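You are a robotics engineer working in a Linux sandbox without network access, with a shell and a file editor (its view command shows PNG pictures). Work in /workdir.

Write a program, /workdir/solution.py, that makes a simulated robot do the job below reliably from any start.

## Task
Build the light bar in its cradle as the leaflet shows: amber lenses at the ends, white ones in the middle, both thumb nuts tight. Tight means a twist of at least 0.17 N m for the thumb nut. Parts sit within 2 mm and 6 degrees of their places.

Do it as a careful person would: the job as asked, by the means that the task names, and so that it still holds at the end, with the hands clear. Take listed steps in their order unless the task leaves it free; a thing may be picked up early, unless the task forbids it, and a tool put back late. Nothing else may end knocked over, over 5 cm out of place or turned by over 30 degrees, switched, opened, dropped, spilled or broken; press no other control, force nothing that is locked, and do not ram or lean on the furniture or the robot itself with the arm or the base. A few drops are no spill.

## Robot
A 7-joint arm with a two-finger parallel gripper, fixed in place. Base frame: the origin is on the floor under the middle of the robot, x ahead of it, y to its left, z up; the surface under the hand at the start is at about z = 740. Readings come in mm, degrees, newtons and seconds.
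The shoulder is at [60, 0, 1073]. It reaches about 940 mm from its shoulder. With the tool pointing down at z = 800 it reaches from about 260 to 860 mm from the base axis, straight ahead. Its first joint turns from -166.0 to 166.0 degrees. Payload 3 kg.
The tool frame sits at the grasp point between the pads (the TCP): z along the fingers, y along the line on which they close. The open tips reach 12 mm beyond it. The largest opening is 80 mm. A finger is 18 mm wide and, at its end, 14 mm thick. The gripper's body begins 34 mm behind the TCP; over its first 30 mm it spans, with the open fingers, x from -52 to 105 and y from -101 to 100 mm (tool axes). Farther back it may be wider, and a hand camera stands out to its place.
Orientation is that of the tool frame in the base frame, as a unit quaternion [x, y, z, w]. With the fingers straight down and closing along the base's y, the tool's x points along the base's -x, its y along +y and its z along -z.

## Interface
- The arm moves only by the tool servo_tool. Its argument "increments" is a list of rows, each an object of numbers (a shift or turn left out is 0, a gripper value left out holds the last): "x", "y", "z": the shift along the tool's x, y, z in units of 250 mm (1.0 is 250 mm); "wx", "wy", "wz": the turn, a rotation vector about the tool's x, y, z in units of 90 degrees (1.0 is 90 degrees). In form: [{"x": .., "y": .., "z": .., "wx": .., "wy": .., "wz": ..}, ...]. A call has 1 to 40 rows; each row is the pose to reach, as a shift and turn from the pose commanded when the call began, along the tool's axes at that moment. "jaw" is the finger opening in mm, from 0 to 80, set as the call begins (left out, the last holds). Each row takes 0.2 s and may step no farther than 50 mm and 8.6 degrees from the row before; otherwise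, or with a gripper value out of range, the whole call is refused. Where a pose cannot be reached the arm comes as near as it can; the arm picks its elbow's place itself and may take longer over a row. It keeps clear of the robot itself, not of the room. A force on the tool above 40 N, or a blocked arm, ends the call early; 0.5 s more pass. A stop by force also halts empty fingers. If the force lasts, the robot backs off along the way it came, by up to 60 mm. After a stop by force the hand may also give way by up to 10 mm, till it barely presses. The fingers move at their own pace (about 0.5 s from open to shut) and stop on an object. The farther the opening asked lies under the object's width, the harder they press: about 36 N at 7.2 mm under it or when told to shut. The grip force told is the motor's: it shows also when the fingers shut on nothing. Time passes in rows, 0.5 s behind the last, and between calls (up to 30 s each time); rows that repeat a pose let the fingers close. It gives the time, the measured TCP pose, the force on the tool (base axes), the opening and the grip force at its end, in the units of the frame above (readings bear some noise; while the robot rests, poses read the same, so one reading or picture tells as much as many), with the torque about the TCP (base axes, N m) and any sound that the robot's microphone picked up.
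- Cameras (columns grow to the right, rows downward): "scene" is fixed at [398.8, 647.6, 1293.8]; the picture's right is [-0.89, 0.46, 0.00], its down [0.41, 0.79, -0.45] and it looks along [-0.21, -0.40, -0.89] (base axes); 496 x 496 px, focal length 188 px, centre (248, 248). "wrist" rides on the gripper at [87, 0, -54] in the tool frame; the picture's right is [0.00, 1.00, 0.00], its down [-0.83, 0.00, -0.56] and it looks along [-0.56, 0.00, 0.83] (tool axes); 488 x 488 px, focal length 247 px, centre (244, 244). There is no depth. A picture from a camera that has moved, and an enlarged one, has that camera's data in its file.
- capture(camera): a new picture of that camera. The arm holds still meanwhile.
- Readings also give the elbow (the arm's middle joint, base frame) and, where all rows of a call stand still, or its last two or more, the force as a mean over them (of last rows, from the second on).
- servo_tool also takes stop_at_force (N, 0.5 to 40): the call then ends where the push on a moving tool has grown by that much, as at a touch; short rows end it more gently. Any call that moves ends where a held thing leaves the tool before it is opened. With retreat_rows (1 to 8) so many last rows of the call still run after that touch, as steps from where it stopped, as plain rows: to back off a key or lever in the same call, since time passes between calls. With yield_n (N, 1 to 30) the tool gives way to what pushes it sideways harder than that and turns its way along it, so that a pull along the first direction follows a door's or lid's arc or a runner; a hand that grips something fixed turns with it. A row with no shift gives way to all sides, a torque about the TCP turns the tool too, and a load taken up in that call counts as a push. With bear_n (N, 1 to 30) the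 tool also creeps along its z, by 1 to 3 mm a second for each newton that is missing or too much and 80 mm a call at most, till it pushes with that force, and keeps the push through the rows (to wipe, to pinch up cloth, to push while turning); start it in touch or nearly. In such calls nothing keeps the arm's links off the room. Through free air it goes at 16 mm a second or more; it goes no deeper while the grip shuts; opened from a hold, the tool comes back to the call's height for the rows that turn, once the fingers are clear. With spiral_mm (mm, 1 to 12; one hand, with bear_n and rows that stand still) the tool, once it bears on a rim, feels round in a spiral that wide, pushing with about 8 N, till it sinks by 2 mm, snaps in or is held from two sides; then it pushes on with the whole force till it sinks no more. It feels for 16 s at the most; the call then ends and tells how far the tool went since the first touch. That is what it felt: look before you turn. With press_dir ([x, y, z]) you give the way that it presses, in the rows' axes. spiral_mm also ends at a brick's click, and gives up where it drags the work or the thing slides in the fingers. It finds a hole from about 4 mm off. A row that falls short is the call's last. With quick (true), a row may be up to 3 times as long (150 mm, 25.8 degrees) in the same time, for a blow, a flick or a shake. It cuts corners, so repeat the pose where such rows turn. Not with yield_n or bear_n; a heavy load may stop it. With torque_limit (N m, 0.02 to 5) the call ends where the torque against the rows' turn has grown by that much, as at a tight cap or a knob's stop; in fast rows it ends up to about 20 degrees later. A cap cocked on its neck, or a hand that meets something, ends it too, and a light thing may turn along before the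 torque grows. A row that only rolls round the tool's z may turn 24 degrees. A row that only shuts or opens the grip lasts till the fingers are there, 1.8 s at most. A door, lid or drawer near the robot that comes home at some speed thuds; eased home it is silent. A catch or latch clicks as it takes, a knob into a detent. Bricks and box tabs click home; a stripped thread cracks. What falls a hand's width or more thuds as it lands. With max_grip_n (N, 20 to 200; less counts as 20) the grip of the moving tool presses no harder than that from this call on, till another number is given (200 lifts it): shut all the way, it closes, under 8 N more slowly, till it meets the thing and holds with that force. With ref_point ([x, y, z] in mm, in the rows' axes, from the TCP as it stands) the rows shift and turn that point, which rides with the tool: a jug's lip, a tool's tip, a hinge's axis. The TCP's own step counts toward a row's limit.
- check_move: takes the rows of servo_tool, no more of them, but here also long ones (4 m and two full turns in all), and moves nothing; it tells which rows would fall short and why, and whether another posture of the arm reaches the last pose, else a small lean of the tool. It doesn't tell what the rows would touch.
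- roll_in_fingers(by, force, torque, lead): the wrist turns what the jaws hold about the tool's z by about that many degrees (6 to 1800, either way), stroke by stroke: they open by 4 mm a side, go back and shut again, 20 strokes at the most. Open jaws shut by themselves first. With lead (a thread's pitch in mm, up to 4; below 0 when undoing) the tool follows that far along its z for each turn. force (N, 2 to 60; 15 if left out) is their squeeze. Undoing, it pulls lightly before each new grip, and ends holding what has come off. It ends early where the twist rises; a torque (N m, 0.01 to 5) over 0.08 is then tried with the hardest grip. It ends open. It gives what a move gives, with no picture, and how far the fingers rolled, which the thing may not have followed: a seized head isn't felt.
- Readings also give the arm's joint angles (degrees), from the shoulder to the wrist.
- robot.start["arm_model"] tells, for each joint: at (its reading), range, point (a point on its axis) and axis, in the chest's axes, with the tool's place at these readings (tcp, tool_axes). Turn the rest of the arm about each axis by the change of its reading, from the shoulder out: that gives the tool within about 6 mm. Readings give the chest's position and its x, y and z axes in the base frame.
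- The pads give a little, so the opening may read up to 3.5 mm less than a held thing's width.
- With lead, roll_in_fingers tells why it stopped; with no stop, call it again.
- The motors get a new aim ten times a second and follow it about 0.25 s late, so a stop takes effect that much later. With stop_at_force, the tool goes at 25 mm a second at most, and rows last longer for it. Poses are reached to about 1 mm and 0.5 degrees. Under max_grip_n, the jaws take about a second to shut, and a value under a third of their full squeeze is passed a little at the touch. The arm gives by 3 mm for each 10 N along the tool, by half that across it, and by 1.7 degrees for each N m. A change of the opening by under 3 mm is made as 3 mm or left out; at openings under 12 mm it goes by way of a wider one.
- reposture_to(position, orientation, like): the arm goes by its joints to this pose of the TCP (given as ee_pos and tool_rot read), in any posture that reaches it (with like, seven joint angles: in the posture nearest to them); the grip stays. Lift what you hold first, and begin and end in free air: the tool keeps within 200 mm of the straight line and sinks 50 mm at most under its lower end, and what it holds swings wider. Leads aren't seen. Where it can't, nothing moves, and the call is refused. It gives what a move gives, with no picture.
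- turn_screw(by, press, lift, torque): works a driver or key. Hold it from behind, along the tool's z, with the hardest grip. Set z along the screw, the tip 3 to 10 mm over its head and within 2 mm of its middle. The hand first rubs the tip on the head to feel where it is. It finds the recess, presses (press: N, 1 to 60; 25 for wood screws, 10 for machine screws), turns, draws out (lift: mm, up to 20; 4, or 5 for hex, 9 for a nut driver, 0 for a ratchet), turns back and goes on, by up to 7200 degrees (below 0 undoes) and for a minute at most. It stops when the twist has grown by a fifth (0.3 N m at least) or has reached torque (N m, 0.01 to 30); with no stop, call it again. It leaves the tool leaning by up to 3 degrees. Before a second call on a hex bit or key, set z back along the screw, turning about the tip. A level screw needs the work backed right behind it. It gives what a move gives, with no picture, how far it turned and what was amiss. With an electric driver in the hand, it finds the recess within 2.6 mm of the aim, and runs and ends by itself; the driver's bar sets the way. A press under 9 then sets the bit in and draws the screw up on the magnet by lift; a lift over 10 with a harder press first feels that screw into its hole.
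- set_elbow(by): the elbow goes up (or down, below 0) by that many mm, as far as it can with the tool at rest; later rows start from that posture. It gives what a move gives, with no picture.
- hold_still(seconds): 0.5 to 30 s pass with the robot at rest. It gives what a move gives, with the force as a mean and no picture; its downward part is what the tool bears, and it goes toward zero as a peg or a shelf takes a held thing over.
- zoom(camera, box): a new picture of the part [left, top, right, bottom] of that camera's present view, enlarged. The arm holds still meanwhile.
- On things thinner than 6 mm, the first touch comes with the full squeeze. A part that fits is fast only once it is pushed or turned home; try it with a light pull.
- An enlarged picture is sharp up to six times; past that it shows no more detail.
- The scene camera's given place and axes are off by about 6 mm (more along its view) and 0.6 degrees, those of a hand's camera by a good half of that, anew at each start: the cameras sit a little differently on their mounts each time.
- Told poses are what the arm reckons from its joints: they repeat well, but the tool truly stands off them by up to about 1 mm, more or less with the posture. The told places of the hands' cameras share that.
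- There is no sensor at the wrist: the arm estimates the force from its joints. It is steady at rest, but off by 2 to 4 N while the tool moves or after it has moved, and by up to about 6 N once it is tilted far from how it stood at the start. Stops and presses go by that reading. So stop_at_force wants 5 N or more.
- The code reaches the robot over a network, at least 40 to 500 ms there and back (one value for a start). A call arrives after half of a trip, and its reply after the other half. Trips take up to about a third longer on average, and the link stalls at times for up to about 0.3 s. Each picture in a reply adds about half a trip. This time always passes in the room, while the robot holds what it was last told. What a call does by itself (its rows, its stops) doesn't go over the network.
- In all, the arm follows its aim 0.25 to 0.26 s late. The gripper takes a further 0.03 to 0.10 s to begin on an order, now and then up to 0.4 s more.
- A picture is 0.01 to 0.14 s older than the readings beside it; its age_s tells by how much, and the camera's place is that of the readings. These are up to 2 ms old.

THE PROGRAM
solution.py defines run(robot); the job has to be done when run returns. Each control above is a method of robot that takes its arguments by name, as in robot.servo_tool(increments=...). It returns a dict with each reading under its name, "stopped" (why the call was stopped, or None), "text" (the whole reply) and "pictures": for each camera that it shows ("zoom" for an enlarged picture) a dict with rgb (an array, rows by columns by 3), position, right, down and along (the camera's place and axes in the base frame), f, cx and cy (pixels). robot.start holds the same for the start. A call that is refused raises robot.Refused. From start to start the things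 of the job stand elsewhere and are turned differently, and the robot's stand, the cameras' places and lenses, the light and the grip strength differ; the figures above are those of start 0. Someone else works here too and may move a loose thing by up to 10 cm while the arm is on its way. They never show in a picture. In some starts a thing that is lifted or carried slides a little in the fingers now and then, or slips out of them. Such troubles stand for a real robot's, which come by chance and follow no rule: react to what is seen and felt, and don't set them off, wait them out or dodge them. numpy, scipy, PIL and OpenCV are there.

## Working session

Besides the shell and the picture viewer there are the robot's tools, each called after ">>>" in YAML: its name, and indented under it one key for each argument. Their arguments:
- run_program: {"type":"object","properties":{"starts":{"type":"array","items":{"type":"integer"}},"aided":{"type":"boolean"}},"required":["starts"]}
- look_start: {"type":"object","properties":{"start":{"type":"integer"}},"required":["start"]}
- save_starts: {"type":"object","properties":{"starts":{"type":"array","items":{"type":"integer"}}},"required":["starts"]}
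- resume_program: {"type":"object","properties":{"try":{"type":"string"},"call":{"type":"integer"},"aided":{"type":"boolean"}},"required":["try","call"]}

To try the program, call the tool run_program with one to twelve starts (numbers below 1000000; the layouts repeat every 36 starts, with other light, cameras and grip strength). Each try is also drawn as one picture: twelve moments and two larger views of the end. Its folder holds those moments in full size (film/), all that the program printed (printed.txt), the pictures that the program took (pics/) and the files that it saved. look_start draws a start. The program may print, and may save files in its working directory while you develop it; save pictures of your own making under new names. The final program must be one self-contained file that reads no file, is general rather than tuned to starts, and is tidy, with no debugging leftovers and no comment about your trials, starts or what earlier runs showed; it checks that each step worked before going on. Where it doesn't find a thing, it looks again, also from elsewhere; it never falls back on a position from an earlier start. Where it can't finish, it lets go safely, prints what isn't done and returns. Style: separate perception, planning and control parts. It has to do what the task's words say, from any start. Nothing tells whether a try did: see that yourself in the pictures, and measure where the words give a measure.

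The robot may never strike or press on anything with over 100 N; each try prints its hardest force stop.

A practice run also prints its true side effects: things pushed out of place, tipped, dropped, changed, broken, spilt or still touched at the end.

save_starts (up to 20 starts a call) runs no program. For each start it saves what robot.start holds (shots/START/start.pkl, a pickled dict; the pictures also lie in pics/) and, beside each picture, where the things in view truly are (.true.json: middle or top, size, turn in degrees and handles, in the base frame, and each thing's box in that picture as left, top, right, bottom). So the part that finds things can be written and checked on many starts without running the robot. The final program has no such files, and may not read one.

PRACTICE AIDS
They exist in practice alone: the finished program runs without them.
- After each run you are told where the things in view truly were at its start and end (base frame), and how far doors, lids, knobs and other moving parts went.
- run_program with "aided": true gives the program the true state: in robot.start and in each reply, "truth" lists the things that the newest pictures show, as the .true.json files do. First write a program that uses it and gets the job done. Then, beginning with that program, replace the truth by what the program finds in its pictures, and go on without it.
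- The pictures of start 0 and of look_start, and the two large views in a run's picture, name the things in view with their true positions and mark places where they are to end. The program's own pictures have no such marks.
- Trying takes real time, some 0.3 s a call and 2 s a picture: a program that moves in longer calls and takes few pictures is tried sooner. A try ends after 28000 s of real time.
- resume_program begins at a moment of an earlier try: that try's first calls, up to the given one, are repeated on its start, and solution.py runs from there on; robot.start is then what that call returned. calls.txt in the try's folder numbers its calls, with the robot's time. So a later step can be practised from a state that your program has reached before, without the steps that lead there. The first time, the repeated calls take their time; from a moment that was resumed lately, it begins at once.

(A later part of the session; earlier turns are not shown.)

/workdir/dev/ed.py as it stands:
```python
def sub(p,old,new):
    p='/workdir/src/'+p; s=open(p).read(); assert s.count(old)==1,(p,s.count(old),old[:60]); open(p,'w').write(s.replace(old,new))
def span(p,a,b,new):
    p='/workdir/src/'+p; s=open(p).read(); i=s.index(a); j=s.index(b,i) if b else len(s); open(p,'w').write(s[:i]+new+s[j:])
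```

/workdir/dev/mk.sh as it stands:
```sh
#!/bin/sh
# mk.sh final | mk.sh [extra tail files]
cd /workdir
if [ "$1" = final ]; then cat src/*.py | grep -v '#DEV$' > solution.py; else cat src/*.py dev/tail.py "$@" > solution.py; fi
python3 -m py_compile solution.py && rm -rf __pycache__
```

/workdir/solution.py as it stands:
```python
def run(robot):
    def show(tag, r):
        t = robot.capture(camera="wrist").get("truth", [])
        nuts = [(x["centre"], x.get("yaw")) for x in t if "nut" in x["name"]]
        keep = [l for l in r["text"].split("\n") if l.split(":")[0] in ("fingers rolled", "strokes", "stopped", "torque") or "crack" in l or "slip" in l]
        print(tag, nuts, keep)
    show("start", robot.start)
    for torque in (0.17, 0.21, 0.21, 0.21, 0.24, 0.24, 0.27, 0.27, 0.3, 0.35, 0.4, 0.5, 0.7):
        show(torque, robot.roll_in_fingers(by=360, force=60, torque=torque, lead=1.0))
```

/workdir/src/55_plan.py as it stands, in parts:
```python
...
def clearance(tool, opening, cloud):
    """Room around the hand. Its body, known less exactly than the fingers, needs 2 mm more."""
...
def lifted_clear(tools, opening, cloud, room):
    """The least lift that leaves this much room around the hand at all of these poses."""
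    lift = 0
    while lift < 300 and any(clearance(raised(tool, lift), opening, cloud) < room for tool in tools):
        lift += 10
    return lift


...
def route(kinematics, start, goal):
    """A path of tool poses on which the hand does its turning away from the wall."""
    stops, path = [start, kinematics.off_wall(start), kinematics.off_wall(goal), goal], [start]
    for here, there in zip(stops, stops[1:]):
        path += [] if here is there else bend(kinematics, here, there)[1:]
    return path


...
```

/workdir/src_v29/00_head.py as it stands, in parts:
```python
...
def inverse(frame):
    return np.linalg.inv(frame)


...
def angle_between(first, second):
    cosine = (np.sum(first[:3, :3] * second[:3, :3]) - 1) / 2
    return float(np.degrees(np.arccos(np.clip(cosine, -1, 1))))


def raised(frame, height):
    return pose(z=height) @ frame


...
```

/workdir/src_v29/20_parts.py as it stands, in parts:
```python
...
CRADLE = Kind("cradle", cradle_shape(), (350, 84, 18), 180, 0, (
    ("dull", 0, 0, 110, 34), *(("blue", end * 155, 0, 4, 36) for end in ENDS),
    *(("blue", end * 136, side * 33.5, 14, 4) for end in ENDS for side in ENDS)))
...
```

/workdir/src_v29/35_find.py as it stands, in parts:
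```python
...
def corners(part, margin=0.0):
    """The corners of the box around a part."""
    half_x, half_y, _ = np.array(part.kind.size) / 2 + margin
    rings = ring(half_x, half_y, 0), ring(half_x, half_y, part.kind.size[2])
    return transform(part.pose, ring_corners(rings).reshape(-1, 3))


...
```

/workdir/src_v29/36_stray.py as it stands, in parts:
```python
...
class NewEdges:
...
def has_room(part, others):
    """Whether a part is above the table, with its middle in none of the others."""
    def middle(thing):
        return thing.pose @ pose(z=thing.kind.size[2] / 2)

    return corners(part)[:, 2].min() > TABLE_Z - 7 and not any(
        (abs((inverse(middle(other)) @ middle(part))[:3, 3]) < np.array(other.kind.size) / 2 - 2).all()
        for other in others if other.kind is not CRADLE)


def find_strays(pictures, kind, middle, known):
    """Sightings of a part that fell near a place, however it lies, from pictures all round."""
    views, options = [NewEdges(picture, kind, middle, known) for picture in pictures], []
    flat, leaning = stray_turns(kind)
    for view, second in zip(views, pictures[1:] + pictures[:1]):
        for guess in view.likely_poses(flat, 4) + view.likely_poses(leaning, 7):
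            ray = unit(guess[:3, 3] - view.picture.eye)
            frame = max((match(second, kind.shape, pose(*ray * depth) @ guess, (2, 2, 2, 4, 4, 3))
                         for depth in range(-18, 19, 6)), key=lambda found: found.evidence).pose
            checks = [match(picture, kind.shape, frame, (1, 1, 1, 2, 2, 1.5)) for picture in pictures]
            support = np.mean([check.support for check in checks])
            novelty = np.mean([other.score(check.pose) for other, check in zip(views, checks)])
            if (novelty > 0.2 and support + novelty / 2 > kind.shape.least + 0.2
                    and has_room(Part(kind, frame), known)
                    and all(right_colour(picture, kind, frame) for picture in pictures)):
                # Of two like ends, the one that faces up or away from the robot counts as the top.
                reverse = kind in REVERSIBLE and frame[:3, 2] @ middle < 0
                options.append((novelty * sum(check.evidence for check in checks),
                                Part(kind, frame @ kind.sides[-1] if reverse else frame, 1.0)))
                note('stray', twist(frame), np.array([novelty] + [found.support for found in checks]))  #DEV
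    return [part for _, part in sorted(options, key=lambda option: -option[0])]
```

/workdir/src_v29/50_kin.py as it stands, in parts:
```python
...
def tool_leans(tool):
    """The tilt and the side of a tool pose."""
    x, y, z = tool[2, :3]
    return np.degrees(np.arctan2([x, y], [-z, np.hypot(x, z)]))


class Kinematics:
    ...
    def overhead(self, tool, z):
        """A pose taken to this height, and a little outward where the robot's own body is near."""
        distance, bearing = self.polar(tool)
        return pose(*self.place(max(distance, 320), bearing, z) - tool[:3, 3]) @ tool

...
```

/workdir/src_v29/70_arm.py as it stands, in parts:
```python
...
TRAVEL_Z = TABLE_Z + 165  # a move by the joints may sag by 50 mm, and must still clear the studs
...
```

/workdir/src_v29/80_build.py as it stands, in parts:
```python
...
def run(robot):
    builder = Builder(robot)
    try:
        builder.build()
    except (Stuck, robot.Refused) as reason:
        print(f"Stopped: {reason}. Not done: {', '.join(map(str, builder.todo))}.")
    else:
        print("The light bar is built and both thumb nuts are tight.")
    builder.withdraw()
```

>>> resume_program:
  try: "029_start84"
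  call: 276
  aided: true

```text
start 84: the program ran to its end; ended at 1204 s after 27 calls; force stops 0; side effects: none; picture: runs/030_start84/film.png
truly, at the start (base frame, mm): finned heat sink middle [426.0, 95.0, 776.0], turned -81.0 degrees; driver block middle [434.0, -167.0, 753.0], turned -164.0 degrees; square led module middle [408.0, 332.0, 747.0], turned -58.0 degrees; square reflector middle [423.0, 435.0, 748.0], turned 162.0 degrees; amber lens middle [520.0, -252.0, 746.0], turned -131.0 degrees; square led module middle [621.0, 338.0, 747.0], turned 100.0 degrees; square reflector middle [663.0, 427.0, 748.0], turned -128.0 degrees; white lens middle [411.0, -246.0, 746.0], turned 113.0 degrees; square led module middle [696.0, 328.0, 747.0], turned -19.0 degrees; square reflector middle [515.0, 411.0, 748.0], turned 155.0 degrees; white lens middle [597.0, -228.0, 746.0], turned 168.0 degrees; square led module middle [555.0, 508.0, 747.0], turned -8.0 degrees; square reflector middle [432.0, 546.0, 748.0], turned 48.0 degrees; amber lens middle [636.0, -298.0, 746.0], turned -113.0 degrees; window cover middle [689.0, 114.0, 759.0], turned -96.0 degrees; end block middle [583.0, -131.0, 758.0], turned -112.0 degrees
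truly, at the end (base frame, mm): finned heat sink middle [562.0, 100.0, 782.0], turned -90.0 degrees; amber lens middle [561.0, 4.0, 798.0], turned -90.0 degrees; white lens middle [562.0, 145.0, 798.0], turned 180.0 degrees; white lens middle [562.0, 55.0, 798.0], turned -1.0 degrees; amber lens middle [563.0, 198.0, 798.0], turned 90.0 degrees; window cover middle [562.0, 100.0, 790.0], turned 90.0 degrees; end block middle [562.0, 237.0, 788.0], turned -90.0 degrees; thumb nut middle [562.0, -37.0, 814.0], turned -115.0 degrees; thumb nut middle [562.0, 237.0, 814.0], turned -164.0 degrees; leaflet middle [880.0, 103.0, 873.0], turned -94.0 degrees
start [] []
0.17 [] ['torque: [0.33, 0.04, -0.07]', 'fingers rolled: 0.0', 'strokes: 2', 'stopped: the twist at the wrist rose to the torque asked for']
0.21 [] ['torque: [0.3, -0.22, 0.01]', 'fingers rolled: 1.0', 'strokes: 2', 'stopped: the twist at the wrist rose to the torque asked for']
0.21 [] ['torque: [0.34, 0.14, -0.08]', 'fingers rolled: 1.0', 'strokes: 2', 'stopped: the twist at the wrist rose to the torque asked for']
0.21 [] ['torque: [0.35, -0.02, 0.02]', 'fingers rolled: 0.0', 'strokes: 2', 'stopped: the twist at the wrist rose to the torque asked for']
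0.24 [] ['torque: [0.39, -0.04, -0.11]', 'fingers rolled: 1.0', 'strokes: 2', 'stopped: the twist at the wrist rose to the torque asked for']
0.24 [] ['torque: [0.23, -0.01, 0.03]', 'fingers rolled: 1.0', 'strokes: 2', 'stopped: the twist at the wrist rose to the torque asked for']
0.27 [] ['torque: [0.17, -0.12, -0.14]', 'fingers rolled: 1.0', 'strokes: 2', 'stopped: the twist at the wrist rose to the torque asked for']
0.27 [] ['torque: [0.18, 0.19, -0.13]', 'fingers rolled: 30.0', 'strokes: 2', 'stopped: the twist at the wrist rose to the torque asked for']
0.3 [] ['torque: [0.18, 0.09, 0.0]', 'fingers rolled: 35.0', 'strokes: 4', 'stopped: the twist at the wrist rose to the torque asked for']
0.35 [] ['torque: [0.24, 0.05, -0.26]', 'fingers rolled: 360.0', 'strokes: 6']
0.4 [] ['torque: [0.34, 0.06, -0.17]', 'fingers rolled: 225.0', 'strokes: 5', 'stopped: the twist at the wrist rose to the torque asked for']
0.5 [] ['torque: [0.33, 0.22, 0.0]', 'fingers rolled: 360.0', 'strokes: 5']
0.7 [] ['torque: [0.1, 0.05, -0.02]', 'fingers rolled: 360.0', 'strokes: 3']
```

```bash
cd /workdir && dev/mk.sh final; for d in runs/017_* runs/024_* runs/029_*; do [ -f $d/log.txt ] && grep -q 'roll' $d/log.txt && echo $(grep ' shut ' $d/log.txt | head -1 | awk '{print $NF}') $(grep ' shut ' $d/log.txt | tail -1 | awk '{print $NF}') $d $(grep '] roll' $d/log.txt | sed "s/.*fingers rolled: \([0-9]*\).*strokes: \([0-9]*\)'/\1\/\2/; s/, 'stopped: the twist at the wrist rose to the torque asked for'/T/; s/, 'stopped.*/S/; s/]//"); done | sort -n | cut -c1-170; for d in runs/02[678]_*; do grep ' shut ' $d/log.txt | head -1 | awk '{print $NF}'; done | sort -n | tr '\n' ' '
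```

```text
19.7 19.5 runs/029_start77 1100/7 900/6 157/3T 2/2T 960/6 900/6 333/4T 2/2T
20.9 21.0 runs/017_start15 1090/7 1080/7 900/6 900/6 63/3T 1090/7 1110/7 900/6 900/6 900/6 721/6 624/6 52/2T
21.3 21.8 runs/024_start38 1060/7 950/6 157/3T 2/2T 930/6 900/6 338/4T 1/2T
23.3 21.8 runs/017_start22 1090/7 900/6 900/6 2/2T 950/6 1080/7 156/3T
23.5 22.0 runs/029_start55 1050/7 950/6 157/3T 1/2T 920/6 900/6 312/4T 22/2T
23.7 23.2 runs/029_start73 1100/7 890/6 184/4T 1/2T 950/6 900/6 313/4T 23/2T
24.6 25.4 runs/017_start12 1100/7 1080/7 11/2T 1130/7 1052/8T
24.9 25.0 runs/029_start82 1090/7 900/6 136/3T 21/2T 910/6 900/6 364/5T 1/2T
25.1 25.0 runs/024_start57 1070/7 940/6 157/3T 2/2T 970/6 900/6 308/4T 1/2T
25.8 25.2 runs/017_start13 1090/7 1080/7 1/2T 940/6 1080/7 156/3T
30.1 30.2 runs/024_start47 1090/7 900/6 135/3T 1/2T 910/6 900/6 364/5T 1/2T
30.2 27.3 runs/017_start6 1090/7 900/6 900/6 93/3T 950/6 1080/7 721/7 321/8 543/10T
30.6 30.4 runs/029_start84 1100/7 900/6 184/4T 2/2T 950/6 900/6 333/4T 2/2T
30.7 31.2 runs/029_start85 1090/7 900/6 184/4T 2/2T 940/6 900/6 333/4T 1/2T
31.5 29.5 runs/017_start3 1110/7 900/6 152/3T 960/6 900/6 333/4T
32.5 29.0 runs/024_start52 1110/7 900/6 135/3T 2/2T 960/6 900/6 310/4T 1/2T
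32.5 30.0 runs/017_start1 1100/7 1080/7 206/5T 950/6 900/6 333/4T
32.6 28.4 runs/029_start79 1110/7 900/6 135/3T 1/2T 960/6 900/6 311/4T 1/2T
32.6 32.6 runs/024_start45 1060/7 950/6 135/3T 2/2T 960/6 900/6 312/4T 1/2T
32.6 32.9 runs/024_start53 1110/7 900/6 150/3T 1/2T 960/6 900/6 312/4T 1/2T
32.8 29.8 runs/029_start75 1110/7 900/6 184/4T 2/2T 960/6 900/6 311/4T 0/2T
32.9 28.6 runs/024_start50 1100/7 900/6 163/3T 2/2T 960/6 900/6 312/4T 22/2T
34.6 35.0 runs/017_start10 1090/7 1080/7 900/6 721/6 900/6 900/6 900/6 900/6
35.2 32.4 runs/029_start72 1100/7 900/6 129/3T 22/2T 950/6 900/6 312/4T 22/2T
35.5 35.2 runs/017_start0 1100/7 900/6 492/5T 950/6 900/6 900/6 755/9T
37.3 34.4 runs/029_start54 1090/7 900/6 185/4T 1/2T 950/6 900/6 334/4T 2/2T
39.1 34.4 runs/029_start78 1090/7 900/6 191/4T 2/2T 950/6 900/6 312/4T 22/2T
39.6 38.1 runs/024_start40 1110/7 900/6 135/3T 0/2T 960/6 900/6 308/4T 2/2T
41.8 38.1 runs/017_start5 1100/7 900/6 249/4T 960/6 900/6 323/4T
42.5 40.0 runs/029_start87 1090/7 900/6 184/4T 1/2T 940/6 900/6 312/4T 0/2T
42.7 42.9 runs/017_start7 1110/7 900/6 762/7T 960/6 900/6 332/4T
42.9 42.7 runs/024_start44 1100/7 900/6 184/4T 1/2T 960/6 900/6 312/4T 2/2T
43.0 43.2 runs/024_start59 1060/7 950/6 135/3T 0/2T 920/6 910/6 312/4T 2/2T
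43.4 42.8 runs/017_start20 1090/7 900/6 184/4T 940/6 900/6 312/5T
20.2 21.1 21.2 21.3 22.2 22.8 25.3 26.1 26.1 27.0 27.1 27.3 28.6 29.6 30.0 31.1 31.5 31.9 32.5 32.8 33.2 34.4 34.4 35.5 36.7 37.4 40.3 41.8 42.0 42.8 43.1 43.1 43.1 43.3 44.2 44.8 
```

```bash
cd /workdir && cat > solution.py <<'E'
def run(robot):
    def show(tag, r):
        robot.servo_tool(increments=[{"z": -0.16}, {"z": -0.32}])
        t = robot.capture(camera="wrist").get("truth", [])
        robot.servo_tool(increments=[{"z": 0.16}, {"z": 0.32}])
        nuts = [x.get("yaw") for x in t if "nut" in x["name"]]
        keep = [l[:22] for l in r["text"].split("\n") if l.split(":")[0] in ("fingers rolled", "strokes", "stopped") or "crack" in l]
        print(tag, nuts, keep)
    show("start", robot.start)
    for torque in (0.21, 0.23, 0.25, 0.27, 0.3, 0.35):
        show(torque, robot.roll_in_fingers(by=60, force=60, torque=torque, lead=1.0))
E
```

```text
(no output)
```

>>> resume_program:
  try: "029_start84"
  call: 276
  aided: true

```text
start 84: the program ran to its end; ended at 1025 s after 27 calls; force stops 0; side effects: none; picture: runs/031_start84/film.png
truly, at the start (base frame, mm): finned heat sink middle [426.0, 95.0, 776.0], turned -81.0 degrees; driver block middle [434.0, -167.0, 753.0], turned -164.0 degrees; square led module middle [408.0, 332.0, 747.0], turned -58.0 degrees; square reflector middle [423.0, 435.0, 748.0], turned 162.0 degrees; amber lens middle [520.0, -252.0, 746.0], turned -131.0 degrees; square led module middle [621.0, 338.0, 747.0], turned 100.0 degrees; square reflector middle [663.0, 427.0, 748.0], turned -128.0 degrees; white lens middle [411.0, -246.0, 746.0], turned 113.0 degrees; square led module middle [696.0, 328.0, 747.0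], turned -19.0 degrees; square reflector middle [515.0, 411.0, 748.0], turned 155.0 degrees; white lens middle [597.0, -228.0, 746.0], turned 168.0 degrees; square led module middle [555.0, 508.0, 747.0], turned -8.0 degrees; square reflector middle [432.0, 546.0, 748.0], turned 48.0 degrees; amber lens middle [636.0, -298.0, 746.0], turned -113.0 degrees; window cover middle [689.0, 114.0, 759.0], turned -96.0 degrees; end block middle [583.0, -131.0, 758.0], turned -112.0 degrees
truly, at the end (base frame, mm): finned heat sink middle [562.0, 100.0, 782.0], turned -90.0 degrees; amber lens middle [561.0, 2.0, 798.0], turned -90.0 degrees; white lens middle [562.0, 144.0, 798.0], turned 180.0 degrees; white lens middle [563.0, 54.0, 798.0], turned 0.0 degrees; amber lens middle [563.0, 196.0, 798.0], turned 90.0 degrees; window cover middle [562.0, 100.0, 790.0], turned 90.0 degrees; end block middle [562.0, 237.0, 788.0], turned -90.0 degrees; thumb nut middle [562.0, -37.0, 814.0], turned -110.0 degrees; thumb nut middle [562.0, 237.0, 814.0], turned -164.0 degrees; leaflet middle [880.0, 103.0, 873.0], turned -94.0 degrees
start [-109.0, -164.0] []
0.21 [-109.0, -164.0] ['fingers rolled: 0.0', 'strokes: 2', 'stopped: the twist at ']
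0.23 [-109.0, -164.0] ['fingers rolled: 1.0', 'strokes: 2', 'stopped: the twist at ']
0.25 [-109.0, -164.0] ['fingers rolled: 1.0', 'strokes: 2', 'stopped: the twist at ']
0.27 [-109.0, -164.0] ['fingers rolled: 1.0', 'strokes: 2', 'stopped: the twist at ']
0.3 [-110.0, -164.0] ['fingers rolled: 36.0', 'strokes: 2', 'stopped: the twist at ']
0.35 [-110.0, -164.0] ['fingers rolled: 60.0', 'strokes: 2']
```

```bash
cd /workdir && dev/mk.sh final && cat > dev/lint.py <<'E'
import ast,re,collections
s=open('/workdir/solution.py').read(); t=ast.parse(s)
words=collections.Counter(re.findall(r'[A-Za-z_]\w*',s))
for n in ast.walk(t):
    names=[n.name] if isinstance(n,(ast.FunctionDef,ast.ClassDef)) else [(a.asname or a.name) for a in n.names] if isinstance(n,(ast.Import,ast.ImportFrom)) else [n.id] if isinstance(n,ast.Name) and isinstance(n.ctx,ast.Store) else [n.attr] if isinstance(n,ast.Attribute) and isinstance(n.ctx,ast.Store) else []
    for x in names:
        if words[x]==1: print('once',x,n.lineno)
for f in ast.walk(t):
    if isinstance(f,ast.FunctionDef):
        loads={n.id for n in ast.walk(f) if isinstance(n,ast.Name) and isinstance(n.ctx,ast.Load)}
        for x in {n.id for n in ast.walk(f) if isinstance(n,ast.Name) and isinstance(n.ctx,ast.Store)}|{a.arg for a in f.args.args}:
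            if x not in loads and x not in('_','self'): print('unused',f.name,x)
        if f.end_lineno-f.lineno>32: print('long',f.name,f.end_lineno-f.lineno)
for i,l in enumerate(s.split('\n'),1):
    if len(l)>100: print(i,len(l),l.strip())
print(len(s.split('\n')), re.findall(r'.*(?:note\(|state\(|checkpoint|open\().*',s))
E
python3 dev/lint.py
```

```text
once run 2126
once __str__ 1235
unused likely_poses score
257 104 profile = (21, 0), (21, 17), (18.5, 17), (17.5, 16), (17.5, 11.5), (12.3, 3), (12.3, 1.5), (13.8, 0)
621 102 return [pose(*grid[peak][:2], TABLE_Z, yaw=yaws[scores[(..., *peak)].argmax()]) for peak in peaks]
752 101 small = cv2.resize(picture.rgb, None, fx=1 / shrink, fy=1 / shrink, interpolation=cv2.INTER_AREA)
836 103 (abs((inverse(middle(other)) @ middle(part))[:3, 3]) < np.array(other.kind.size) / 2 - 2).all()
849 102 checks = [match(picture, kind.shape, frame, (1, 1, 1, 2, 2, 1.5)) for picture in pictures]
1302 101 while lift < 300 and any(clearance(raised(tool, lift), opening, cloud) < room for tool in tools):
1318 102 """The inner corners of the finger tips when shut on this width, then the outer ones when open."""
1407 104 cost += loyalty * (angle_between(tool, now) > 6) + part.astray * abs(tool_leans(tool)).sum() / 2
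1408 102 cost += 30 * sum(gap(tool, other) < 20 and angle_between(tool, other) < 8 for other in failed)
1658 101 path = route(kinematics, *(kinematics.overhead(tool, TRAVEL_Z) for tool in (self.aim, goal)))
1796 101 """Bring the table around a place up to date. Gives the nearest spots with unknown things."""
1829 103 """Look over the table from afar, then from nearer, then over the bar, till a part turns up."""
1919 103 """A loose part that keeps the hand from this one, with its grasp; else this one, with none."""
1930 101 """Hover over a part till it is seen where it was expected. Gives it and the grasp for it."""
2074 103 """How a part sits in its place, seen from here or else from other sides; None if it is out."""
2135 ['            if not self._note(self.robot.servo_tool(increments=rows, **options), path):', '            return self._note(self.robot.reposture_to(', '    def _note(self, reading, path):']
```

```bash
cd /workdir/dev && cat > /tmp/e.py <<'E'
from ed import *
sub('20_parts.py','''    profile = (21, 0), (21, 17), (18.5, 17), (17.5, 16), (17.5, 11.5), (12.3, 3), (12.3, 1.5), (13.8, 0)
''','''    profile = ((21, 0), (21, 17), (18.5, 17), (17.5, 16),
               (17.5, 11.5), (12.3, 3), (12.3, 1.5), (13.8, 0))
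''')
sub('35_find.py','''argmax()]) for peak in peaks]''','''argmax()])
            for peak in peaks]''')
sub('36_stray.py','''fy=1 / shrink, interpolation''','''fy=1 / shrink,
                       interpolation''')
span('36_stray.py','    return corners(part)[:, 2].min() > TABLE_Z - 7','def find_strays','''    def inside(other):
        offset = (inverse(middle(other)) @ middle(part))[:3, 3]
        return other.kind is not CRADLE and (abs(offset) < np.array(other.kind.size) / 2 - 2).all()

    return corners(part)[:, 2].min() > TABLE_Z - 7 and not any(map(inside, others))


''')
sub('36_stray.py','''(1, 1, 1, 2, 2, 1.5)) for picture in pictures]''','''(1, 1, 1, 2, 2, 1.5))
                      for picture in pictures]''')
sub('55_plan.py','''    lift = 0
    while lift < 300 and any(clearance(raised(tool, lift), opening, cloud) < room for tool in tools):
        lift += 10
    return lift''','''    for lift in range(0, 301, 10):
        if all(clearance(raised(tool, lift), opening, cloud) >= room for tool in tools):
            break
    return lift''')
sub('55_plan.py','The inner corners of the finger tips when shut on this width, then the outer ones when open.',"The finger tips' inner corners when shut on this width, then their outer ones when open.")
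sub('55_plan.py','''        cost += loyalty * (angle_between(tool, now) > 6) + part.astray * abs(tool_leans(tool)).sum() / 2
        cost += 30 * sum(gap(tool, other) < 20 and angle_between(tool, other) < 8 for other in failed)
''','''        cost += loyalty * (angle_between(tool, now) > 6)
        cost += part.astray * abs(tool_leans(tool)).sum() / 2
        cost += 30 * sum(gap(tool, old) < 20 and angle_between(tool, old) < 8 for old in failed)
''')
sub('70_arm.py','''        path = route(kinematics, *(kinematics.overhead(tool, TRAVEL_Z) for tool in (self.aim, goal)))
        height = TRAVEL_Z + lifted_clear(path, 80, cloud, 22)
''','''        ends = (kinematics.overhead(tool, TRAVEL_Z) for tool in (self.aim, goal))
        height = TRAVEL_Z + lifted_clear(route(kinematics, *ends), 80, cloud, 22)
''')
sub('80_build.py','Bring the table around a place up to date. Gives the nearest spots with unknown things.','Look at the table around a place anew. Gives the nearest spots with unknown things.')
sub('80_build.py','Look over the table from afar, then from nearer, then over the bar, till a part turns up.','Look over the table from afar, from nearer, and over the bar, till a part turns up.')
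sub('80_build.py','A loose part that keeps the hand from this one, with its grasp; else this one, with none.','A loose part that keeps the hand from this one, and its grasp; else (part, None).')
sub('80_build.py','Hover over a part till it is seen where it was expected. Gives it and the grasp for it.','Hover over a part till it is seen where it was expected. Gives it and its grasp.')
sub('80_build.py','How a part sits in its place, seen from here or else from other sides; None if it is out.','How a part sits in its place, seen from here or from other sides; None if it is out.')
sub('80_build.py','except (Stuck, robot.Refused) as reason:','except (Trouble, Stuck, robot.Refused) as reason:')
E
PYTHONPATH=. python3 /tmp/e.py; cd ..; sed -i 's/_note(/_record(/' src/70_arm.py; dev/mk.sh final; python3 dev/lint.py; python3 - <<'E'
import re
s=open('/workdir/solution.py').read()
print([s[:m.start()].count('\n') for m in re.finditer(r'\n{4,}',s)])
print([l for l in s.split('\n') if '#' in l and '====' not in l])
E
```

```text
once run 2133
once __str__ 1241
unused likely_poses score
2142 []
[1227]
['# Geometry', "                    # A corner's outline is drawn towards the eye, out of its sharp-edged box.", '# The kit', 'BRIDGE = 54.0  # width of the cover between its middle windows', 'THREAD = 6.5  # how far a thumb nut runs down from where it first rests on its stud', 'REVERSIBLE = BLOCK, NUT  # alike at both ends', '# Perception', 'SURE = 0.75  # quality of a sighting, by edges and colours together, that leaves no doubt', 'FAIR = 0.38  # least quality of a sighting', 'FAINT = 0.26  # least quality of a sighting that is kept for want of a better one', 'PLAINLY = 0.56  # share of its edges that a part must show to count as seen in its place', 'STANDING = (2, 2, 1, 0.3, 0.3, 2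)  # doubt in the pose of a part that was seen on the table', '                # Of two like ends, the one that faces up or away from the robot counts as the top.', '        self.reserved = []  # poses of the hand that a part which is moved aside has to leave free', '# Planning', 'SWINGS = 0, 15, -15, 30, -30  # of the elbow, from upright', '# Boxes are (x0, x1, y0, y1, z0, z1). Those of the hand are one half of it, in the tool frame.', '# The bench stands in a corner. Seen from its cradle: side wall, back wall and window sill.', 'FREE_X, FREE_Y = 350, -100  # the hand can turn freely up to this x, and from this y on', "        self.room = pose(1500, 1500)  # the cradle's frame, once it is found", '# Control', 'TRAVEL_Z = TABLE_Z + 165  # a move by the joints may sag by 50 mm, and must still clear the studs', '    # ---- Picking ----', '    # ---- Carrying ----', '    # ---- Placing ----']
```

```bash
cd /workdir && python3 - <<'E'
p='/workdir/src/50_kin.py'; s=open(p).read().rstrip('\n')+'\n'; open(p,'w').write(s)
p='/workdir/src/55_plan.py'; s='\n\n'+open(p).read().lstrip('\n'); open(p,'w').write(s)
E
dev/mk.sh final; python3 - <<'E'
import re
s=open('/workdir/solution.py').read()
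print([s[:m.start()].count('\n') for m in re.finditer(r'\n{4,}',s)],[s[:m.start()].count('\n') for m in re.finditer(r'[^\n=]\n\n(def |class |@|# ===)',s)])
E
dev/mk.sh
```

```text
[] [1090]
```

>>> run_program:
  starts: [88,89,92,93,94,95,96,97,98,99,100,101]

```text
start 88: the program ran to its end; ended at 878 s after 289 calls; force stops 0; side effects: none; picture: runs/032_start88/film.png
truly, at the start (base frame, mm): finned heat sink middle [457.0, -47.0, 776.0], turned 94.0 degrees; driver block middle [477.0, -294.0, 753.0], turned -63.0 degrees; square led module middle [550.0, 301.0, 747.0], turned -117.0 degrees; square reflector middle [518.0, 517.0, 748.0], turned 66.0 degrees; amber lens middle [603.0, -352.0, 746.0], turned -155.0 degrees; square led module middle [430.0, 199.0, 747.0], turned -48.0 degrees; square reflector middle [402.0, 481.0, 748.0], turned 172.0 degrees; white lens middle [415.0, -384.0, 746.0], turned -93.0 degrees; square led module middle [442.0, 334.0, 747.0], turned -134.0 degrees; square reflector middle [640.0, 320.0, 748.0], turned -7.0 degrees; white lens middle [577.0, -233.0, 746.0], turned -47.0 degrees; square led module middle [509.0, 397.0, 747.0], turned -170.0 degrees; square reflector middle [762.0, 387.0, 748.0], turned -68.0 degrees; amber lens middle [654.0, -279.0, 746.0], turned 37.0 degrees; window cover middle [695.0, 106.0, 759.0], turned -76.0 degrees; end block middle [866.0, -237.0, 758.0], turned -82.0 degrees
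truly, at the end (base frame, mm): finned heat sink middle [562.0, 50.0, 782.0], turned 90.0 degrees; amber lens middle [561.0, -47.0, 798.0], turned -89.0 degrees; white lens middle [561.0, 4.0, 798.0], turned -179.0 degrees; white lens middle [561.0, 95.0, 798.0], turned 0.0 degrees; amber lens middle [562.0, 147.0, 798.0], turned -90.0 degrees; window cover middle [562.0, 49.0, 790.0], turned -90.0 degrees; end block middle [561.0, -87.0, 788.0], turned -90.0 degrees; thumb nut middle [562.0, -87.0, 814.0], turned -149.0 degrees; leaflet middle [887.0, 52.0, 873.0], turned -94.0 degrees
The light bar is built and both thumb nuts are tight.

start 89: the program ran to its end; ended at 1008 s after 356 calls; force stops 0; side effects: none; picture: runs/032_start89/film.png
truly, at the start (base frame, mm): finned heat sink middle [324.0, 268.0, 776.0], turned -39.0 degrees; driver block middle [415.0, 289.0, 753.0], turned 43.0 degrees; square led module middle [286.0, 641.0, 747.0], turned -172.0 degrees; square reflector middle [105.0, 460.0, 748.0], turned -51.0 degrees; amber lens middle [660.0, 9.0, 746.0], turned 77.0 degrees; square led module middle [168.0, 550.0, 747.0], turned -158.0 degrees; square reflector middle [52.0, 658.0, 748.0], turned -135.0 degrees; white lens middle [491.0, 81.0, 746.0], turned 19.0 degrees; square led module middle [398.0, 744.0, 747.0], turned 60.0 degrees; square reflector middle [166.0, 666.0, 748.0], turned 111.0 degrees; white lens middle [727.0, 232.0, 746.0], turned -26.0 degrees; square led module middle [196.0, 428.0, 747.0], turned -73.0 degrees; square reflector middle [316.0, 802.0, 748.0], turned -55.0 degrees; amber lens middle [790.0, 115.0, 746.0], turned -166.0 degrees; window cover middle [506.0, 483.0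, 759.0], turned -54.0 degrees; end block middle [638.0, 201.0, 758.0], turned 131.0 degrees
truly, at the end (base frame, mm): finned heat sink middle [433.0, 362.0, 782.0], turned -45.0 degrees; amber lens middle [501.0, 293.0, 798.0], turned 134.0 degrees; white lens middle [402.0, 393.0, 798.0], turned 46.0 degrees; white lens middle [464.0, 329.0, 798.0], turned -135.0 degrees; amber lens middle [364.0, 429.0, 798.0], turned 45.0 degrees; window cover middle [433.0, 362.0, 790.0], turned 135.0 degrees; end block middle [336.0, 459.0, 788.0], turned -45.0 degrees; thumb nut middle [530.0, 265.0, 814.0], turned -52.0 degrees; thumb nut middle [336.0, 459.0, 814.0], turned -163.0 degrees; leaflet middle [667.0, 602.0, 873.0], turned -37.0 degrees
heat sink: the part slipped out of the fingers
driver block: the part is not seen in the fingers
reflector at -97 mm: the part slipped out of the fingers
reflector at -97 mm: the part slipped out of the fingers
end block at +137 mm: the part slipped out of the fingers
The light bar is built and both thumb nuts are tight.

start 92: the program ran to its end; ended at 969 s after 327 calls; force stops 0; side effects: none; picture: runs/032_start92/film.png
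truly, at the start (base frame, mm): finned heat sink middle [330.0, 119.0, 776.0], turned -89.0 degrees; driver block middle [360.0, -214.0, 753.0], turned 93.0 degrees; square led module middle [404.0, 554.0, 747.0], turned -137.0 degrees; square reflector middle [326.0, 513.0, 748.0], turned -95.0 degrees; amber lens middle [518.0, -38.0, 746.0], turned 51.0 degrees; square led module middle [356.0, 337.0, 747.0], turned 9.0 degrees; square reflector middle [439.0, 456.0, 748.0], turned -48.0 degrees; white lens middle [310.0, -122.0, 746.0], turned 120.0 degrees; square led module middle [545.0, 415.0, 747.0], turned 60.0 degrees; square reflector middle [678.0, 459.0, 748.0], turned -12.0 degrees; white lens middle [460.0, -154.0, 746.0], turned -53.0 degrees; square led module middle [543.0, 512.0, 747.0], turned 103.0 degrees; square reflector middle [633.0, 579.0, 748.0], turned -4.0 degrees; amber lens middle [608.0, -57.0, 746.0], turned -73.0 degrees; window cover middle [637.0, 225.0, 759.0], turned 93.0 degrees; end block middle [577.0, -231.0, 758.0], turned 171.0 degrees
truly, at the end (base frame, mm): finned heat sink middle [462.0, 200.0, 782.0], turned -90.0 degrees; amber lens middle [462.0, 103.0, 798.0], turned 90.0 degrees; white lens middle [462.0, 155.0, 798.0], turned 0.0 degrees; white lens middle [463.0, 245.0, 798.0], turned 0.0 degrees; amber lens middle [462.0, 296.0, 798.0], turned 90.0 degrees; window cover middle [462.0, 201.0, 790.0], turned -90.0 degrees; thumb nut middle [462.0, 63.0, 814.0], turned 67.0 degrees; thumb nut middle [462.0, 337.0, 814.0], turned -150.0 degrees; leaflet middle [808.0, 190.0, 873.0], turned -84.0 degrees
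The light bar is built and both thumb nuts are tight.

start 93: the program ran to its end; ended at 1010 s after 362 calls; force stops 0; side effects: none; picture: runs/032_start93/film.png
truly, at the start (base frame, mm): finned heat sink middle [373.0, 92.0, 776.0], turned 89.0 degrees; driver block middle [320.0, -324.0, 753.0], turned 155.0 degrees; square led module middle [502.0, 309.0, 747.0], turned 120.0 degrees; square reflector middle [302.0, 276.0, 748.0], turned 89.0 degrees; amber lens middle [550.0, -409.0, 746.0], turned -85.0 degrees; square led module middle [269.0, 5.0, 747.0], turned 179.0 degrees; square reflector middle [494.0, 384.0, 748.0], turned -89.0 degrees; white lens middle [321.0, -413.0, 746.0], turned -13.0 degrees; square led module middle [356.0, 374.0, 747.0], turned -167.0 degrees; square reflector middle [565.0, 225.0, 748.0], turned -11.0 degrees; white lens middle [366.0, -213.0, 746.0], turned -69.0 degrees; square led module middle [666.0, 333.0, 747.0], turned -69.0 degrees; square reflector middle [470.0, 223.0, 748.0], turned 116.0 degrees; amber lens middle [556.0, -239.0, 746.0], turned 148.0 degrees; window cover middle [637.0, -16.0, 759.0], turned 94.0 degrees; end block middle [349.0, -121.0, 758.0], turned 152.0 degrees
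truly, at the end (base frame, mm): finned heat sink middle [462.0, 0.0, 782.0], turned 90.0 degrees; amber lens middle [461.0, -98.0, 798.0], turned -90.0 degrees; white lens middle [462.0, -46.0, 798.0], turned 0.0 degrees; white lens middle [462.0, 44.0, 798.0], turned 0.0 degrees; amber lens middle [462.0, 97.0, 798.0], turned 1.0 degrees; window cover middle [461.0, 0.0, 790.0], turned 90.0 degrees; end block middle [462.0, -138.0, 788.0], turned 90.0 degrees; thumb nut middle [462.0, -137.0, 814.0], turned -177.0 degrees; leaflet middle [795.0, -42.0, 873.0], turned -91.0 degrees
reflector at +45 mm: the part slipped out of the fingers
white lens at +45 mm: the part slipped out of the fingers
The light bar is built and both thumb nuts are tight.

start 94: the program ran to its end; ended at 996 s after 305 calls; force stops 0; side effects: none; picture: runs/032_start94/film.png
truly, at the start (base frame, mm): finned heat sink middle [343.0, 175.0, 776.0], turned -95.0 degrees; driver block middle [364.0, -74.0, 753.0], turned -47.0 degrees; square led module middle [309.0, 393.0, 747.0], turned 122.0 degrees; square reflector middle [417.0, 437.0, 748.0], turned 115.0 degrees; amber lens middle [306.0, -186.0, 746.0], turned 107.0 degrees; square led module middle [537.0, 388.0, 747.0], turned 63.0 degrees; square reflector middle [477.0, 586.0, 748.0], turned 175.0 degrees; white lens middle [399.0, -251.0, 746.0], turned 54.0 degrees; square led module middle [638.0, 372.0, 747.0], turned -91.0 degrees; square reflector middle [333.0, 497.0, 748.0], turned 6.0 degrees; white lens middle [494.0, -127.0, 746.0], turned 164.0 degrees; square led module middle [632.0, 544.0, 747.0], turned -106.0 degrees; square reflector middle [637.0, 449.0, 748.0], turned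 -25.0 degrees; amber lens middle [675.0, -172.0, 746.0], turned -87.0 degrees; window cover middle [587.0, 165.0, 759.0], turned -98.0 degrees; end block middle [701.0, -73.0, 758.0], turned -87.0 degrees
truly, at the end (base frame, mm): finned heat sink middle [462.0, 150.0, 782.0], turned 90.0 degrees; amber lens middle [462.0, 52.0, 798.0], turned 90.0 degrees; white lens middle [461.0, 104.0, 798.0], turned -90.0 degrees; white lens middle [462.0, 194.0, 798.0], turned -180.0 degrees; amber lens middle [461.0, 246.0, 798.0], turned 90.0 degrees; window cover middle [462.0, 149.0, 790.0], turned 90.0 degrees; end block middle [462.0, 286.0, 788.0], turned -90.0 degrees; thumb nut middle [462.0, 287.0, 814.0], turned -71.0 degrees; thumb nut middle [462.0, 13.0, 814.0], turned 70.0 degrees; leaflet middle [794.0, 191.0, 873.0], turned -92.0 degrees
The light bar is built and both thumb nuts are tight.

start 95: the program ran to its end; ended at 1073 s after 353 calls; force stops 0; side effects: none; picture: runs/032_start95/film.png
truly, at the start (base frame, mm): finned heat sink middle [341.0, 35.0, 776.0], turned 104.0 degrees; driver block middle [335.0, -211.0, 753.0], turned 89.0 degrees; square led module middle [359.0, 256.0, 747.0], turned -90.0 degrees; square reflector middle [301.0, 420.0, 748.0], turned 151.0 degrees; amber lens middle [325.0, -281.0, 746.0], turned -90.0 degrees; square led module middle [390.0, 426.0, 747.0], turned -56.0 degrees; square reflector middle [592.0, 255.0, 748.0], turned -29.0 degrees; white lens middle [350.0, -412.0, 746.0], turned 140.0 degrees; square led module middle [363.0, 506.0, 747.0], turned 20.0 degrees; square reflector middle [610.0, 485.0, 748.0], turned -134.0 degrees; white lens middle [514.0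, -340.0, 746.0], turned -68.0 degrees; square led module middle [709.0, 311.0, 747.0], turned -23.0 degrees; square reflector middle [590.0, 395.0, 748.0], turned -63.0 degrees; amber lens middle [609.0, -360.0, 746.0], turned -84.0 degrees; window cover middle [590.0, 40.0, 759.0], turned -90.0 degrees; end block middle [418.0, -271.0, 758.0], turned -53.0 degrees
truly, at the end (base frame, mm): finned heat sink middle [462.0, 50.0, 782.0], turned 90.0 degrees; amber lens middle [461.0, -47.0, 798.0], turned -90.0 degrees; white lens middle [461.0, 4.0, 798.0], turned 90.0 degrees; white lens middle [461.0, 94.0, 798.0], turned 0.0 degrees; amber lens middle [461.0, 146.0, 798.0], turned 179.0 degrees; window cover middle [461.0, 50.0, 790.0], turned 90.0 degrees; thumb nut middle [462.0, -87.0, 814.0], turned 161.0 degrees; thumb nut middle [462.0, 187.0, 814.0], turned -138.0 degrees; leaflet middle [780.0, 9.0, 873.0], turned -87.0 degrees
amber lens at -97 mm: the part slipped out of the fingers
end block at -137 mm: the part slipped out of the fingers
end block at -137 mm: the part slipped out of the fingers
thumb nut at -137 mm: the part slipped out of the fingers
The light bar is built and both thumb nuts are tight.

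start 96: the program ran to its end; ended at 888 s after 281 calls; force stops 0; side effects: none; picture: runs/032_start96/film.png
truly, at the start (base frame, mm): finned heat sink middle [419.0, 148.0, 776.0], turned -83.0 degrees; driver block middle [404.0, -65.0, 753.0], turned -179.0 degrees; square led module middle [461.0, 358.0, 747.0], turned -63.0 degrees; square reflector middle [406.0, 451.0, 748.0], turned 57.0 degrees; amber lens middle [431.0, -289.0, 746.0], turned 161.0 degrees; square led module middle [539.0, 384.0, 747.0], turned 45.0 degrees; square reflector middle [689.0, 405.0, 748.0], turned 101.0 degrees; white lens middle [402.0, -160.0, 746.0], turned -133.0 degrees; square led module middle [553.0, 575.0, 747.0], turned 166.0 degrees; square reflector middle [509.0, 509.0, 748.0], turned -165.0 degrees; white lens middle [559.0, -242.0, 746.0], turned -13.0 degrees; square led module middle [665.0, 474.0, 747.0], turned 22.0 degrees; square reflector middle [430.0, 575.0, 748.0], turned 36.0 degrees; amber lens middle [827.0, -115.0, 746.0], turned 107.0 degrees; window cover middle [680.0, 186.0, 759.0], turned -97.0 degrees; end block middle [491.0, -187.0, 758.0], turned 143.0 degrees
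truly, at the end (base frame, mm): finned heat sink middle [562.0, 150.0, 782.0], turned -90.0 degrees; amber lens middle [562.0, 246.0, 798.0], turned 0.0 degrees; white lens middle [562.0, 194.0, 798.0], turned -90.0 degrees; white lens middle [562.0, 104.0, 798.0], turned -180.0 degrees; amber lens middle [562.0, 52.0, 798.0], turned -90.0 degrees; window cover middle [562.0, 150.0, 790.0], turned 90.0 degrees; end block middle [561.0, 286.0, 788.0], turned -90.0 degrees; thumb nut middle [562.0, 13.0, 814.0], turned 15.0 degrees; thumb nut middle [562.0, 287.0, 814.0], turned -166.0 degrees; leaflet middle [900.0, 199.0, 873.0], turned -92.0 degrees
The light bar is built and both thumb nuts are tight.

start 97: the program ran to its end; ended at 1012 s after 327 calls; force stops 0; side effects: none; picture: runs/032_start97/film.png
truly, at the start (base frame, mm): finned heat sink middle [341.0, 63.0, 776.0], turned -99.0 degrees; driver block middle [413.0, -143.0, 753.0], turned -168.0 degrees; square led module middle [276.0, 260.0, 747.0], turned 169.0 degrees; square reflector middle [387.0, 493.0, 748.0], turned -165.0 degrees; amber lens middle [449.0, -266.0, 746.0], turned -53.0 degrees; square led module middle [678.0, 373.0, 747.0], turned 162.0 degrees; square reflector middle [334.0, 407.0, 748.0], turned -159.0 degrees; white lens middle [301.0, -192.0, 746.0], turned -43.0 degrees; square led module middle [456.0, 337.0, 747.0], turned 33.0 degrees; square reflector middle [594.0, 472.0, 748.0], turned -159.0 degrees; white lens middle [583.0, -319.0, 746.0], turned -91.0 degrees; square led module middle [587.0, 363.0, 747.0], turned 173.0 degrees; square reflector middle [338.0, 329.0, 748.0], turned -90.0 degrees; amber lens middle [521.0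, -142.0, 746.0], turned -98.0 degrees; window cover middle [571.0, 174.0, 759.0], turned -91.0 degrees; end block middle [730.0, -173.0, 758.0], turned -156.0 degrees
truly, at the end (base frame, mm): finned heat sink middle [462.0, 100.0, 782.0], turned 90.0 degrees; amber lens middle [462.0, 2.0, 798.0], turned 0.0 degrees; white lens middle [461.0, 144.0, 798.0], turned 0.0 degrees; white lens middle [462.0, 54.0, 798.0], turned 180.0 degrees; amber lens middle [461.0, 196.0, 798.0], turned 90.0 degrees; window cover middle [462.0, 99.0, 790.0], turned 90.0 degrees; end block middle [462.0, 236.0, 788.0], turned -90.0 degrees; thumb nut middle [462.0, -37.0, 814.0], turned 38.0 degrees; thumb nut middle [462.0, 237.0, 814.0], turned 35.0 degrees; leaflet middle [751.0, 93.0, 873.0], turned -89.0 degrees
end block at +137 mm: the part slipped out of the fingers
The light bar is built and both thumb nuts are tight.

start 98: the program ran to its end; ended at 892 s after 294 calls; force stops 0; side effects: none; picture: runs/032_start98/film.png
truly, at the start (base frame, mm): finned heat sink middle [245.0, 348.0, 776.0], turned -44.0 degrees; driver block middle [303.0, 192.0, 753.0], turned 38.0 degrees; square led module middle [-32.0, 624.0, 747.0], turned 1.0 degrees; square reflector middle [-33.0, 525.0, 748.0], turned 157.0 degrees; amber lens middle [619.0, 234.0, 746.0], turned -56.0 degrees; square led module middle [317.0, 761.0, 747.0], turned 110.0 degrees; square reflector middle [26.0, 754.0, 748.0], turned -26.0 degrees; white lens middle [450.0, 120.0, 746.0], turned -29.0 degrees; square led module middle [89.0, 585.0, 747.0], turned -22.0 degrees; square reflector middle [90.0, 490.0, 748.0], turned 57.0 degrees; white lens middle [578.0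, 144.0, 746.0], turned 114.0 degrees; square led module middle [136.0, 776.0, 747.0], turned 20.0 degrees; square reflector middle [186.0, 727.0, 748.0], turned 129.0 degrees; amber lens middle [665.0, 305.0, 746.0], turned 45.0 degrees; window cover middle [390.0, 499.0, 759.0], turned 146.0 degrees; end block middle [662.0, 76.0, 758.0], turned -180.0 degrees
truly, at the end (base frame, mm): finned heat sink middle [327.0, 397.0, 782.0], turned -45.0 degrees; amber lens middle [259.0, 465.0, 798.0], turned 135.0 degrees; white lens middle [359.0, 365.0, 798.0], turned 135.0 degrees; white lens middle [296.0, 428.0, 798.0], turned 135.0 degrees; amber lens middle [396.0, 328.0, 798.0], turned -45.0 degrees; window cover middle [326.0, 397.0, 790.0], turned -45.0 degrees; end block middle [230.0, 494.0, 788.0], turned -45.0 degrees; thumb nut middle [230.0, 494.0, 814.0], turned 41.0 degrees; thumb nut middle [423.0, 300.0, 814.0], turned -94.0 degrees; leaflet middle [602.0, 576.0, 873.0], turned -45.0 degrees
amber lens at -97 mm: the part slipped out of the fingers
end block at +137 mm: the part slipped out of the fingers
The light bar is built and both thumb nuts are tight.

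start 99: the program ran to its end; ended at 1034 s after 297 calls; force stops 0; side effects: none; picture: runs/032_start99/film.png
truly, at the start (base frame, mm): finned heat sink middle [299.0, -159.0, 776.0], turned -141.0 degrees; driver block middle [117.0, -602.0, 753.0], turned 143.0 degrees; square led module middle [447.0, 4.0, 747.0], turned -171.0 degrees; square reflector middle [513.0, 97.0, 748.0], turned 117.0 degrees; amber lens middle [99.0, -401.0, 746.0], turned 41.0 degrees; square led module middle [595.0, -231.0, 747.0], turned 125.0 degrees; square reflector middle [616.0, -101.0, 748.0], turned -57.0 degrees; white lens middle [48.0, -472.0, 746.0], turned 141.0 degrees; square led module middle [553.0, -43.0, 747.0], turned 7.0 degrees; square reflector middle [648.0, -45.0, 748.0], turned 47.0 degrees; white lens middle [307.0, -545.0, 746.0], turned -140.0 degrees; square led module middle [724.0, -17.0, 747.0], turned 1.0 degrees; square reflector middle [667.0, -167.0, 748.0], turned 49.0 degrees; amber lens middle [190.0, -629.0, 746.0], turned 11.0 degrees; window cover middle [439.0, -347.0, 759.0], turned -139.0 degrees; end block middle [257.0, -312.0, 758.0], turned -29.0 degrees
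truly, at the end (base frame, mm): finned heat sink middle [397.0, -256.0, 782.0], turned -135.0 degrees; amber lens middle [328.0, -325.0, 798.0], turned 44.0 degrees; white lens middle [429.0, -224.0, 798.0], turned -135.0 degrees; white lens middle [365.0, -289.0, 798.0], turned 45.0 degrees; amber lens middle [465.0, -188.0, 798.0], turned -135.0 degrees; window cover middle [397.0, -257.0, 790.0], turned 45.0 degrees; thumb nut middle [300.0, -353.0, 814.0], turned -1.0 degrees; thumb nut middle [494.0, -159.0, 814.0], turned 137.0 degrees; leaflet middle [590.0, -452.0, 873.0], turned -138.0 degrees
The light bar is built and both thumb nuts are tight.

start 100: the program ran to its end; ended at 995 s after 290 calls; force stops 0; side effects: none; picture: runs/032_start100/film.png
truly, at the start (base frame, mm): finned heat sink middle [343.0, 37.0, 776.0], turned -78.0 degrees; driver block middle [359.0, -196.0, 753.0], turned -21.0 degrees; square led module middle [576.0, 267.0, 747.0], turned 35.0 degrees; square reflector middle [303.0, 378.0, 748.0], turned 121.0 degrees; amber lens middle [407.0, -316.0, 746.0], turned 180.0 degrees; square led module middle [398.0, 498.0, 747.0], turned 85.0 degrees; square reflector middle [321.0, 235.0, 748.0], turned -168.0 degrees; white lens middle [281.0, -244.0, 746.0], turned 177.0 degrees; square led module middle [653.0, 378.0, 747.0], turned 63.0 degrees; square reflector middle [572.0, 454.0, 748.0], turned -59.0 degrees; white lens middle [431.0, -188.0, 746.0], turned 75.0 degrees; square led module middle [390.0, 405.0, 747.0], turned -117.0 degrees; square reflector middle [491.0, 293.0, 748.0], turned -134.0 degrees; amber lens middle [703.0, -224.0, 746.0], turned -121.0 degrees; window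 cover middle [572.0, 51.0, 759.0], turned -85.0 degrees; end block middle [337.0, -369.0, 758.0], turned -85.0 degrees
truly, at the end (base frame, mm): finned heat sink middle [462.0, 50.0, 782.0], turned -90.0 degrees; amber lens middle [462.0, -48.0, 798.0], turned 180.0 degrees; white lens middle [463.0, 94.0, 798.0], turned -90.0 degrees; white lens middle [462.0, 4.0, 798.0], turned -90.0 degrees; amber lens middle [463.0, 146.0, 798.0], turned 90.0 degrees; window cover middle [462.0, 49.0, 790.0], turned 90.0 degrees; end block middle [461.0, -88.0, 788.0], turned 90.0 degrees; end block middle [463.0, 187.0, 788.0], turned -90.0 degrees; thumb nut middle [462.0, 187.0, 814.0], turned -38.0 degrees; thumb nut middle [462.0, -87.0, 814.0], turned -109.0 degrees; leaflet middle [799.0, 114.0, 873.0], turned -86.0 degrees
The light bar is built and both thumb nuts are tight.

start 101: the program ran to its end; ended at 1076 s after 356 calls; force stops 0; side effects: none; picture: runs/032_start101/film.png
truly, at the start (base frame, mm): finned heat sink middle [188.0, 366.0, 776.0], turned -53.0 degrees; driver block middle [394.0, 186.0, 753.0], turned 36.0 degrees; square led module middle [215.0, 720.0, 747.0], turned -114.0 degrees; square reflector middle [-91.0, 595.0, 748.0], turned -38.0 degrees; amber lens middle [529.0, 175.0, 746.0], turned 157.0 degrees; square led module middle [6.0, 518.0, 747.0], turned 87.0 degrees; square reflector middle [-19.0, 656.0, 748.0], turned 133.0 degrees; white lens middle [429.0, 126.0, 746.0], turned -36.0 degrees; square led module middle [114.0, 661.0, 747.0], turned -140.0 degrees; square reflector middle [-79.0, 694.0, 748.0], turned -125.0 degrees; white lens middle [607.0, 347.0, 746.0], turned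 130.0 degrees; square led module middle [190.0, 801.0, 747.0], turned 66.0 degrees; square reflector middle [39.0, 808.0, 748.0], turned -16.0 degrees; amber lens middle [552.0, 281.0, 746.0], turned 98.0 degrees; window cover middle [341.0, 553.0, 759.0], turned -46.0 degrees; end block middle [520.0, 351.0, 758.0], turned 114.0 degrees
truly, at the end (base frame, mm): finned heat sink middle [256.0, 468.0, 782.0], turned 135.0 degrees; amber lens middle [325.0, 399.0, 798.0], turned 135.0 degrees; white lens middle [224.0, 500.0, 798.0], turned 45.0 degrees; white lens middle [288.0, 436.0, 798.0], turned -45.0 degrees; amber lens middle [188.0, 536.0, 798.0], turned -44.0 degrees; window cover middle [256.0, 468.0, 790.0], turned 135.0 degrees; thumb nut middle [159.0, 565.0, 814.0], turned 174.0 degrees; thumb nut middle [353.0, 371.0, 814.0], turned 56.0 degrees; leaflet middle [505.0, 704.0, 873.0], turned -43.0 degrees
LED module at -97 mm: the part slipped out of the fingers
reflector at -45 mm: the part slipped out of the fingers
reflector at +97 mm: the part slipped out of the fingers
reflector at +97 mm: the part slipped out of the fingers
thumb nut at -137 mm: the part slipped out of the fingers
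The light bar is built and both thumb nuts are tight.
```

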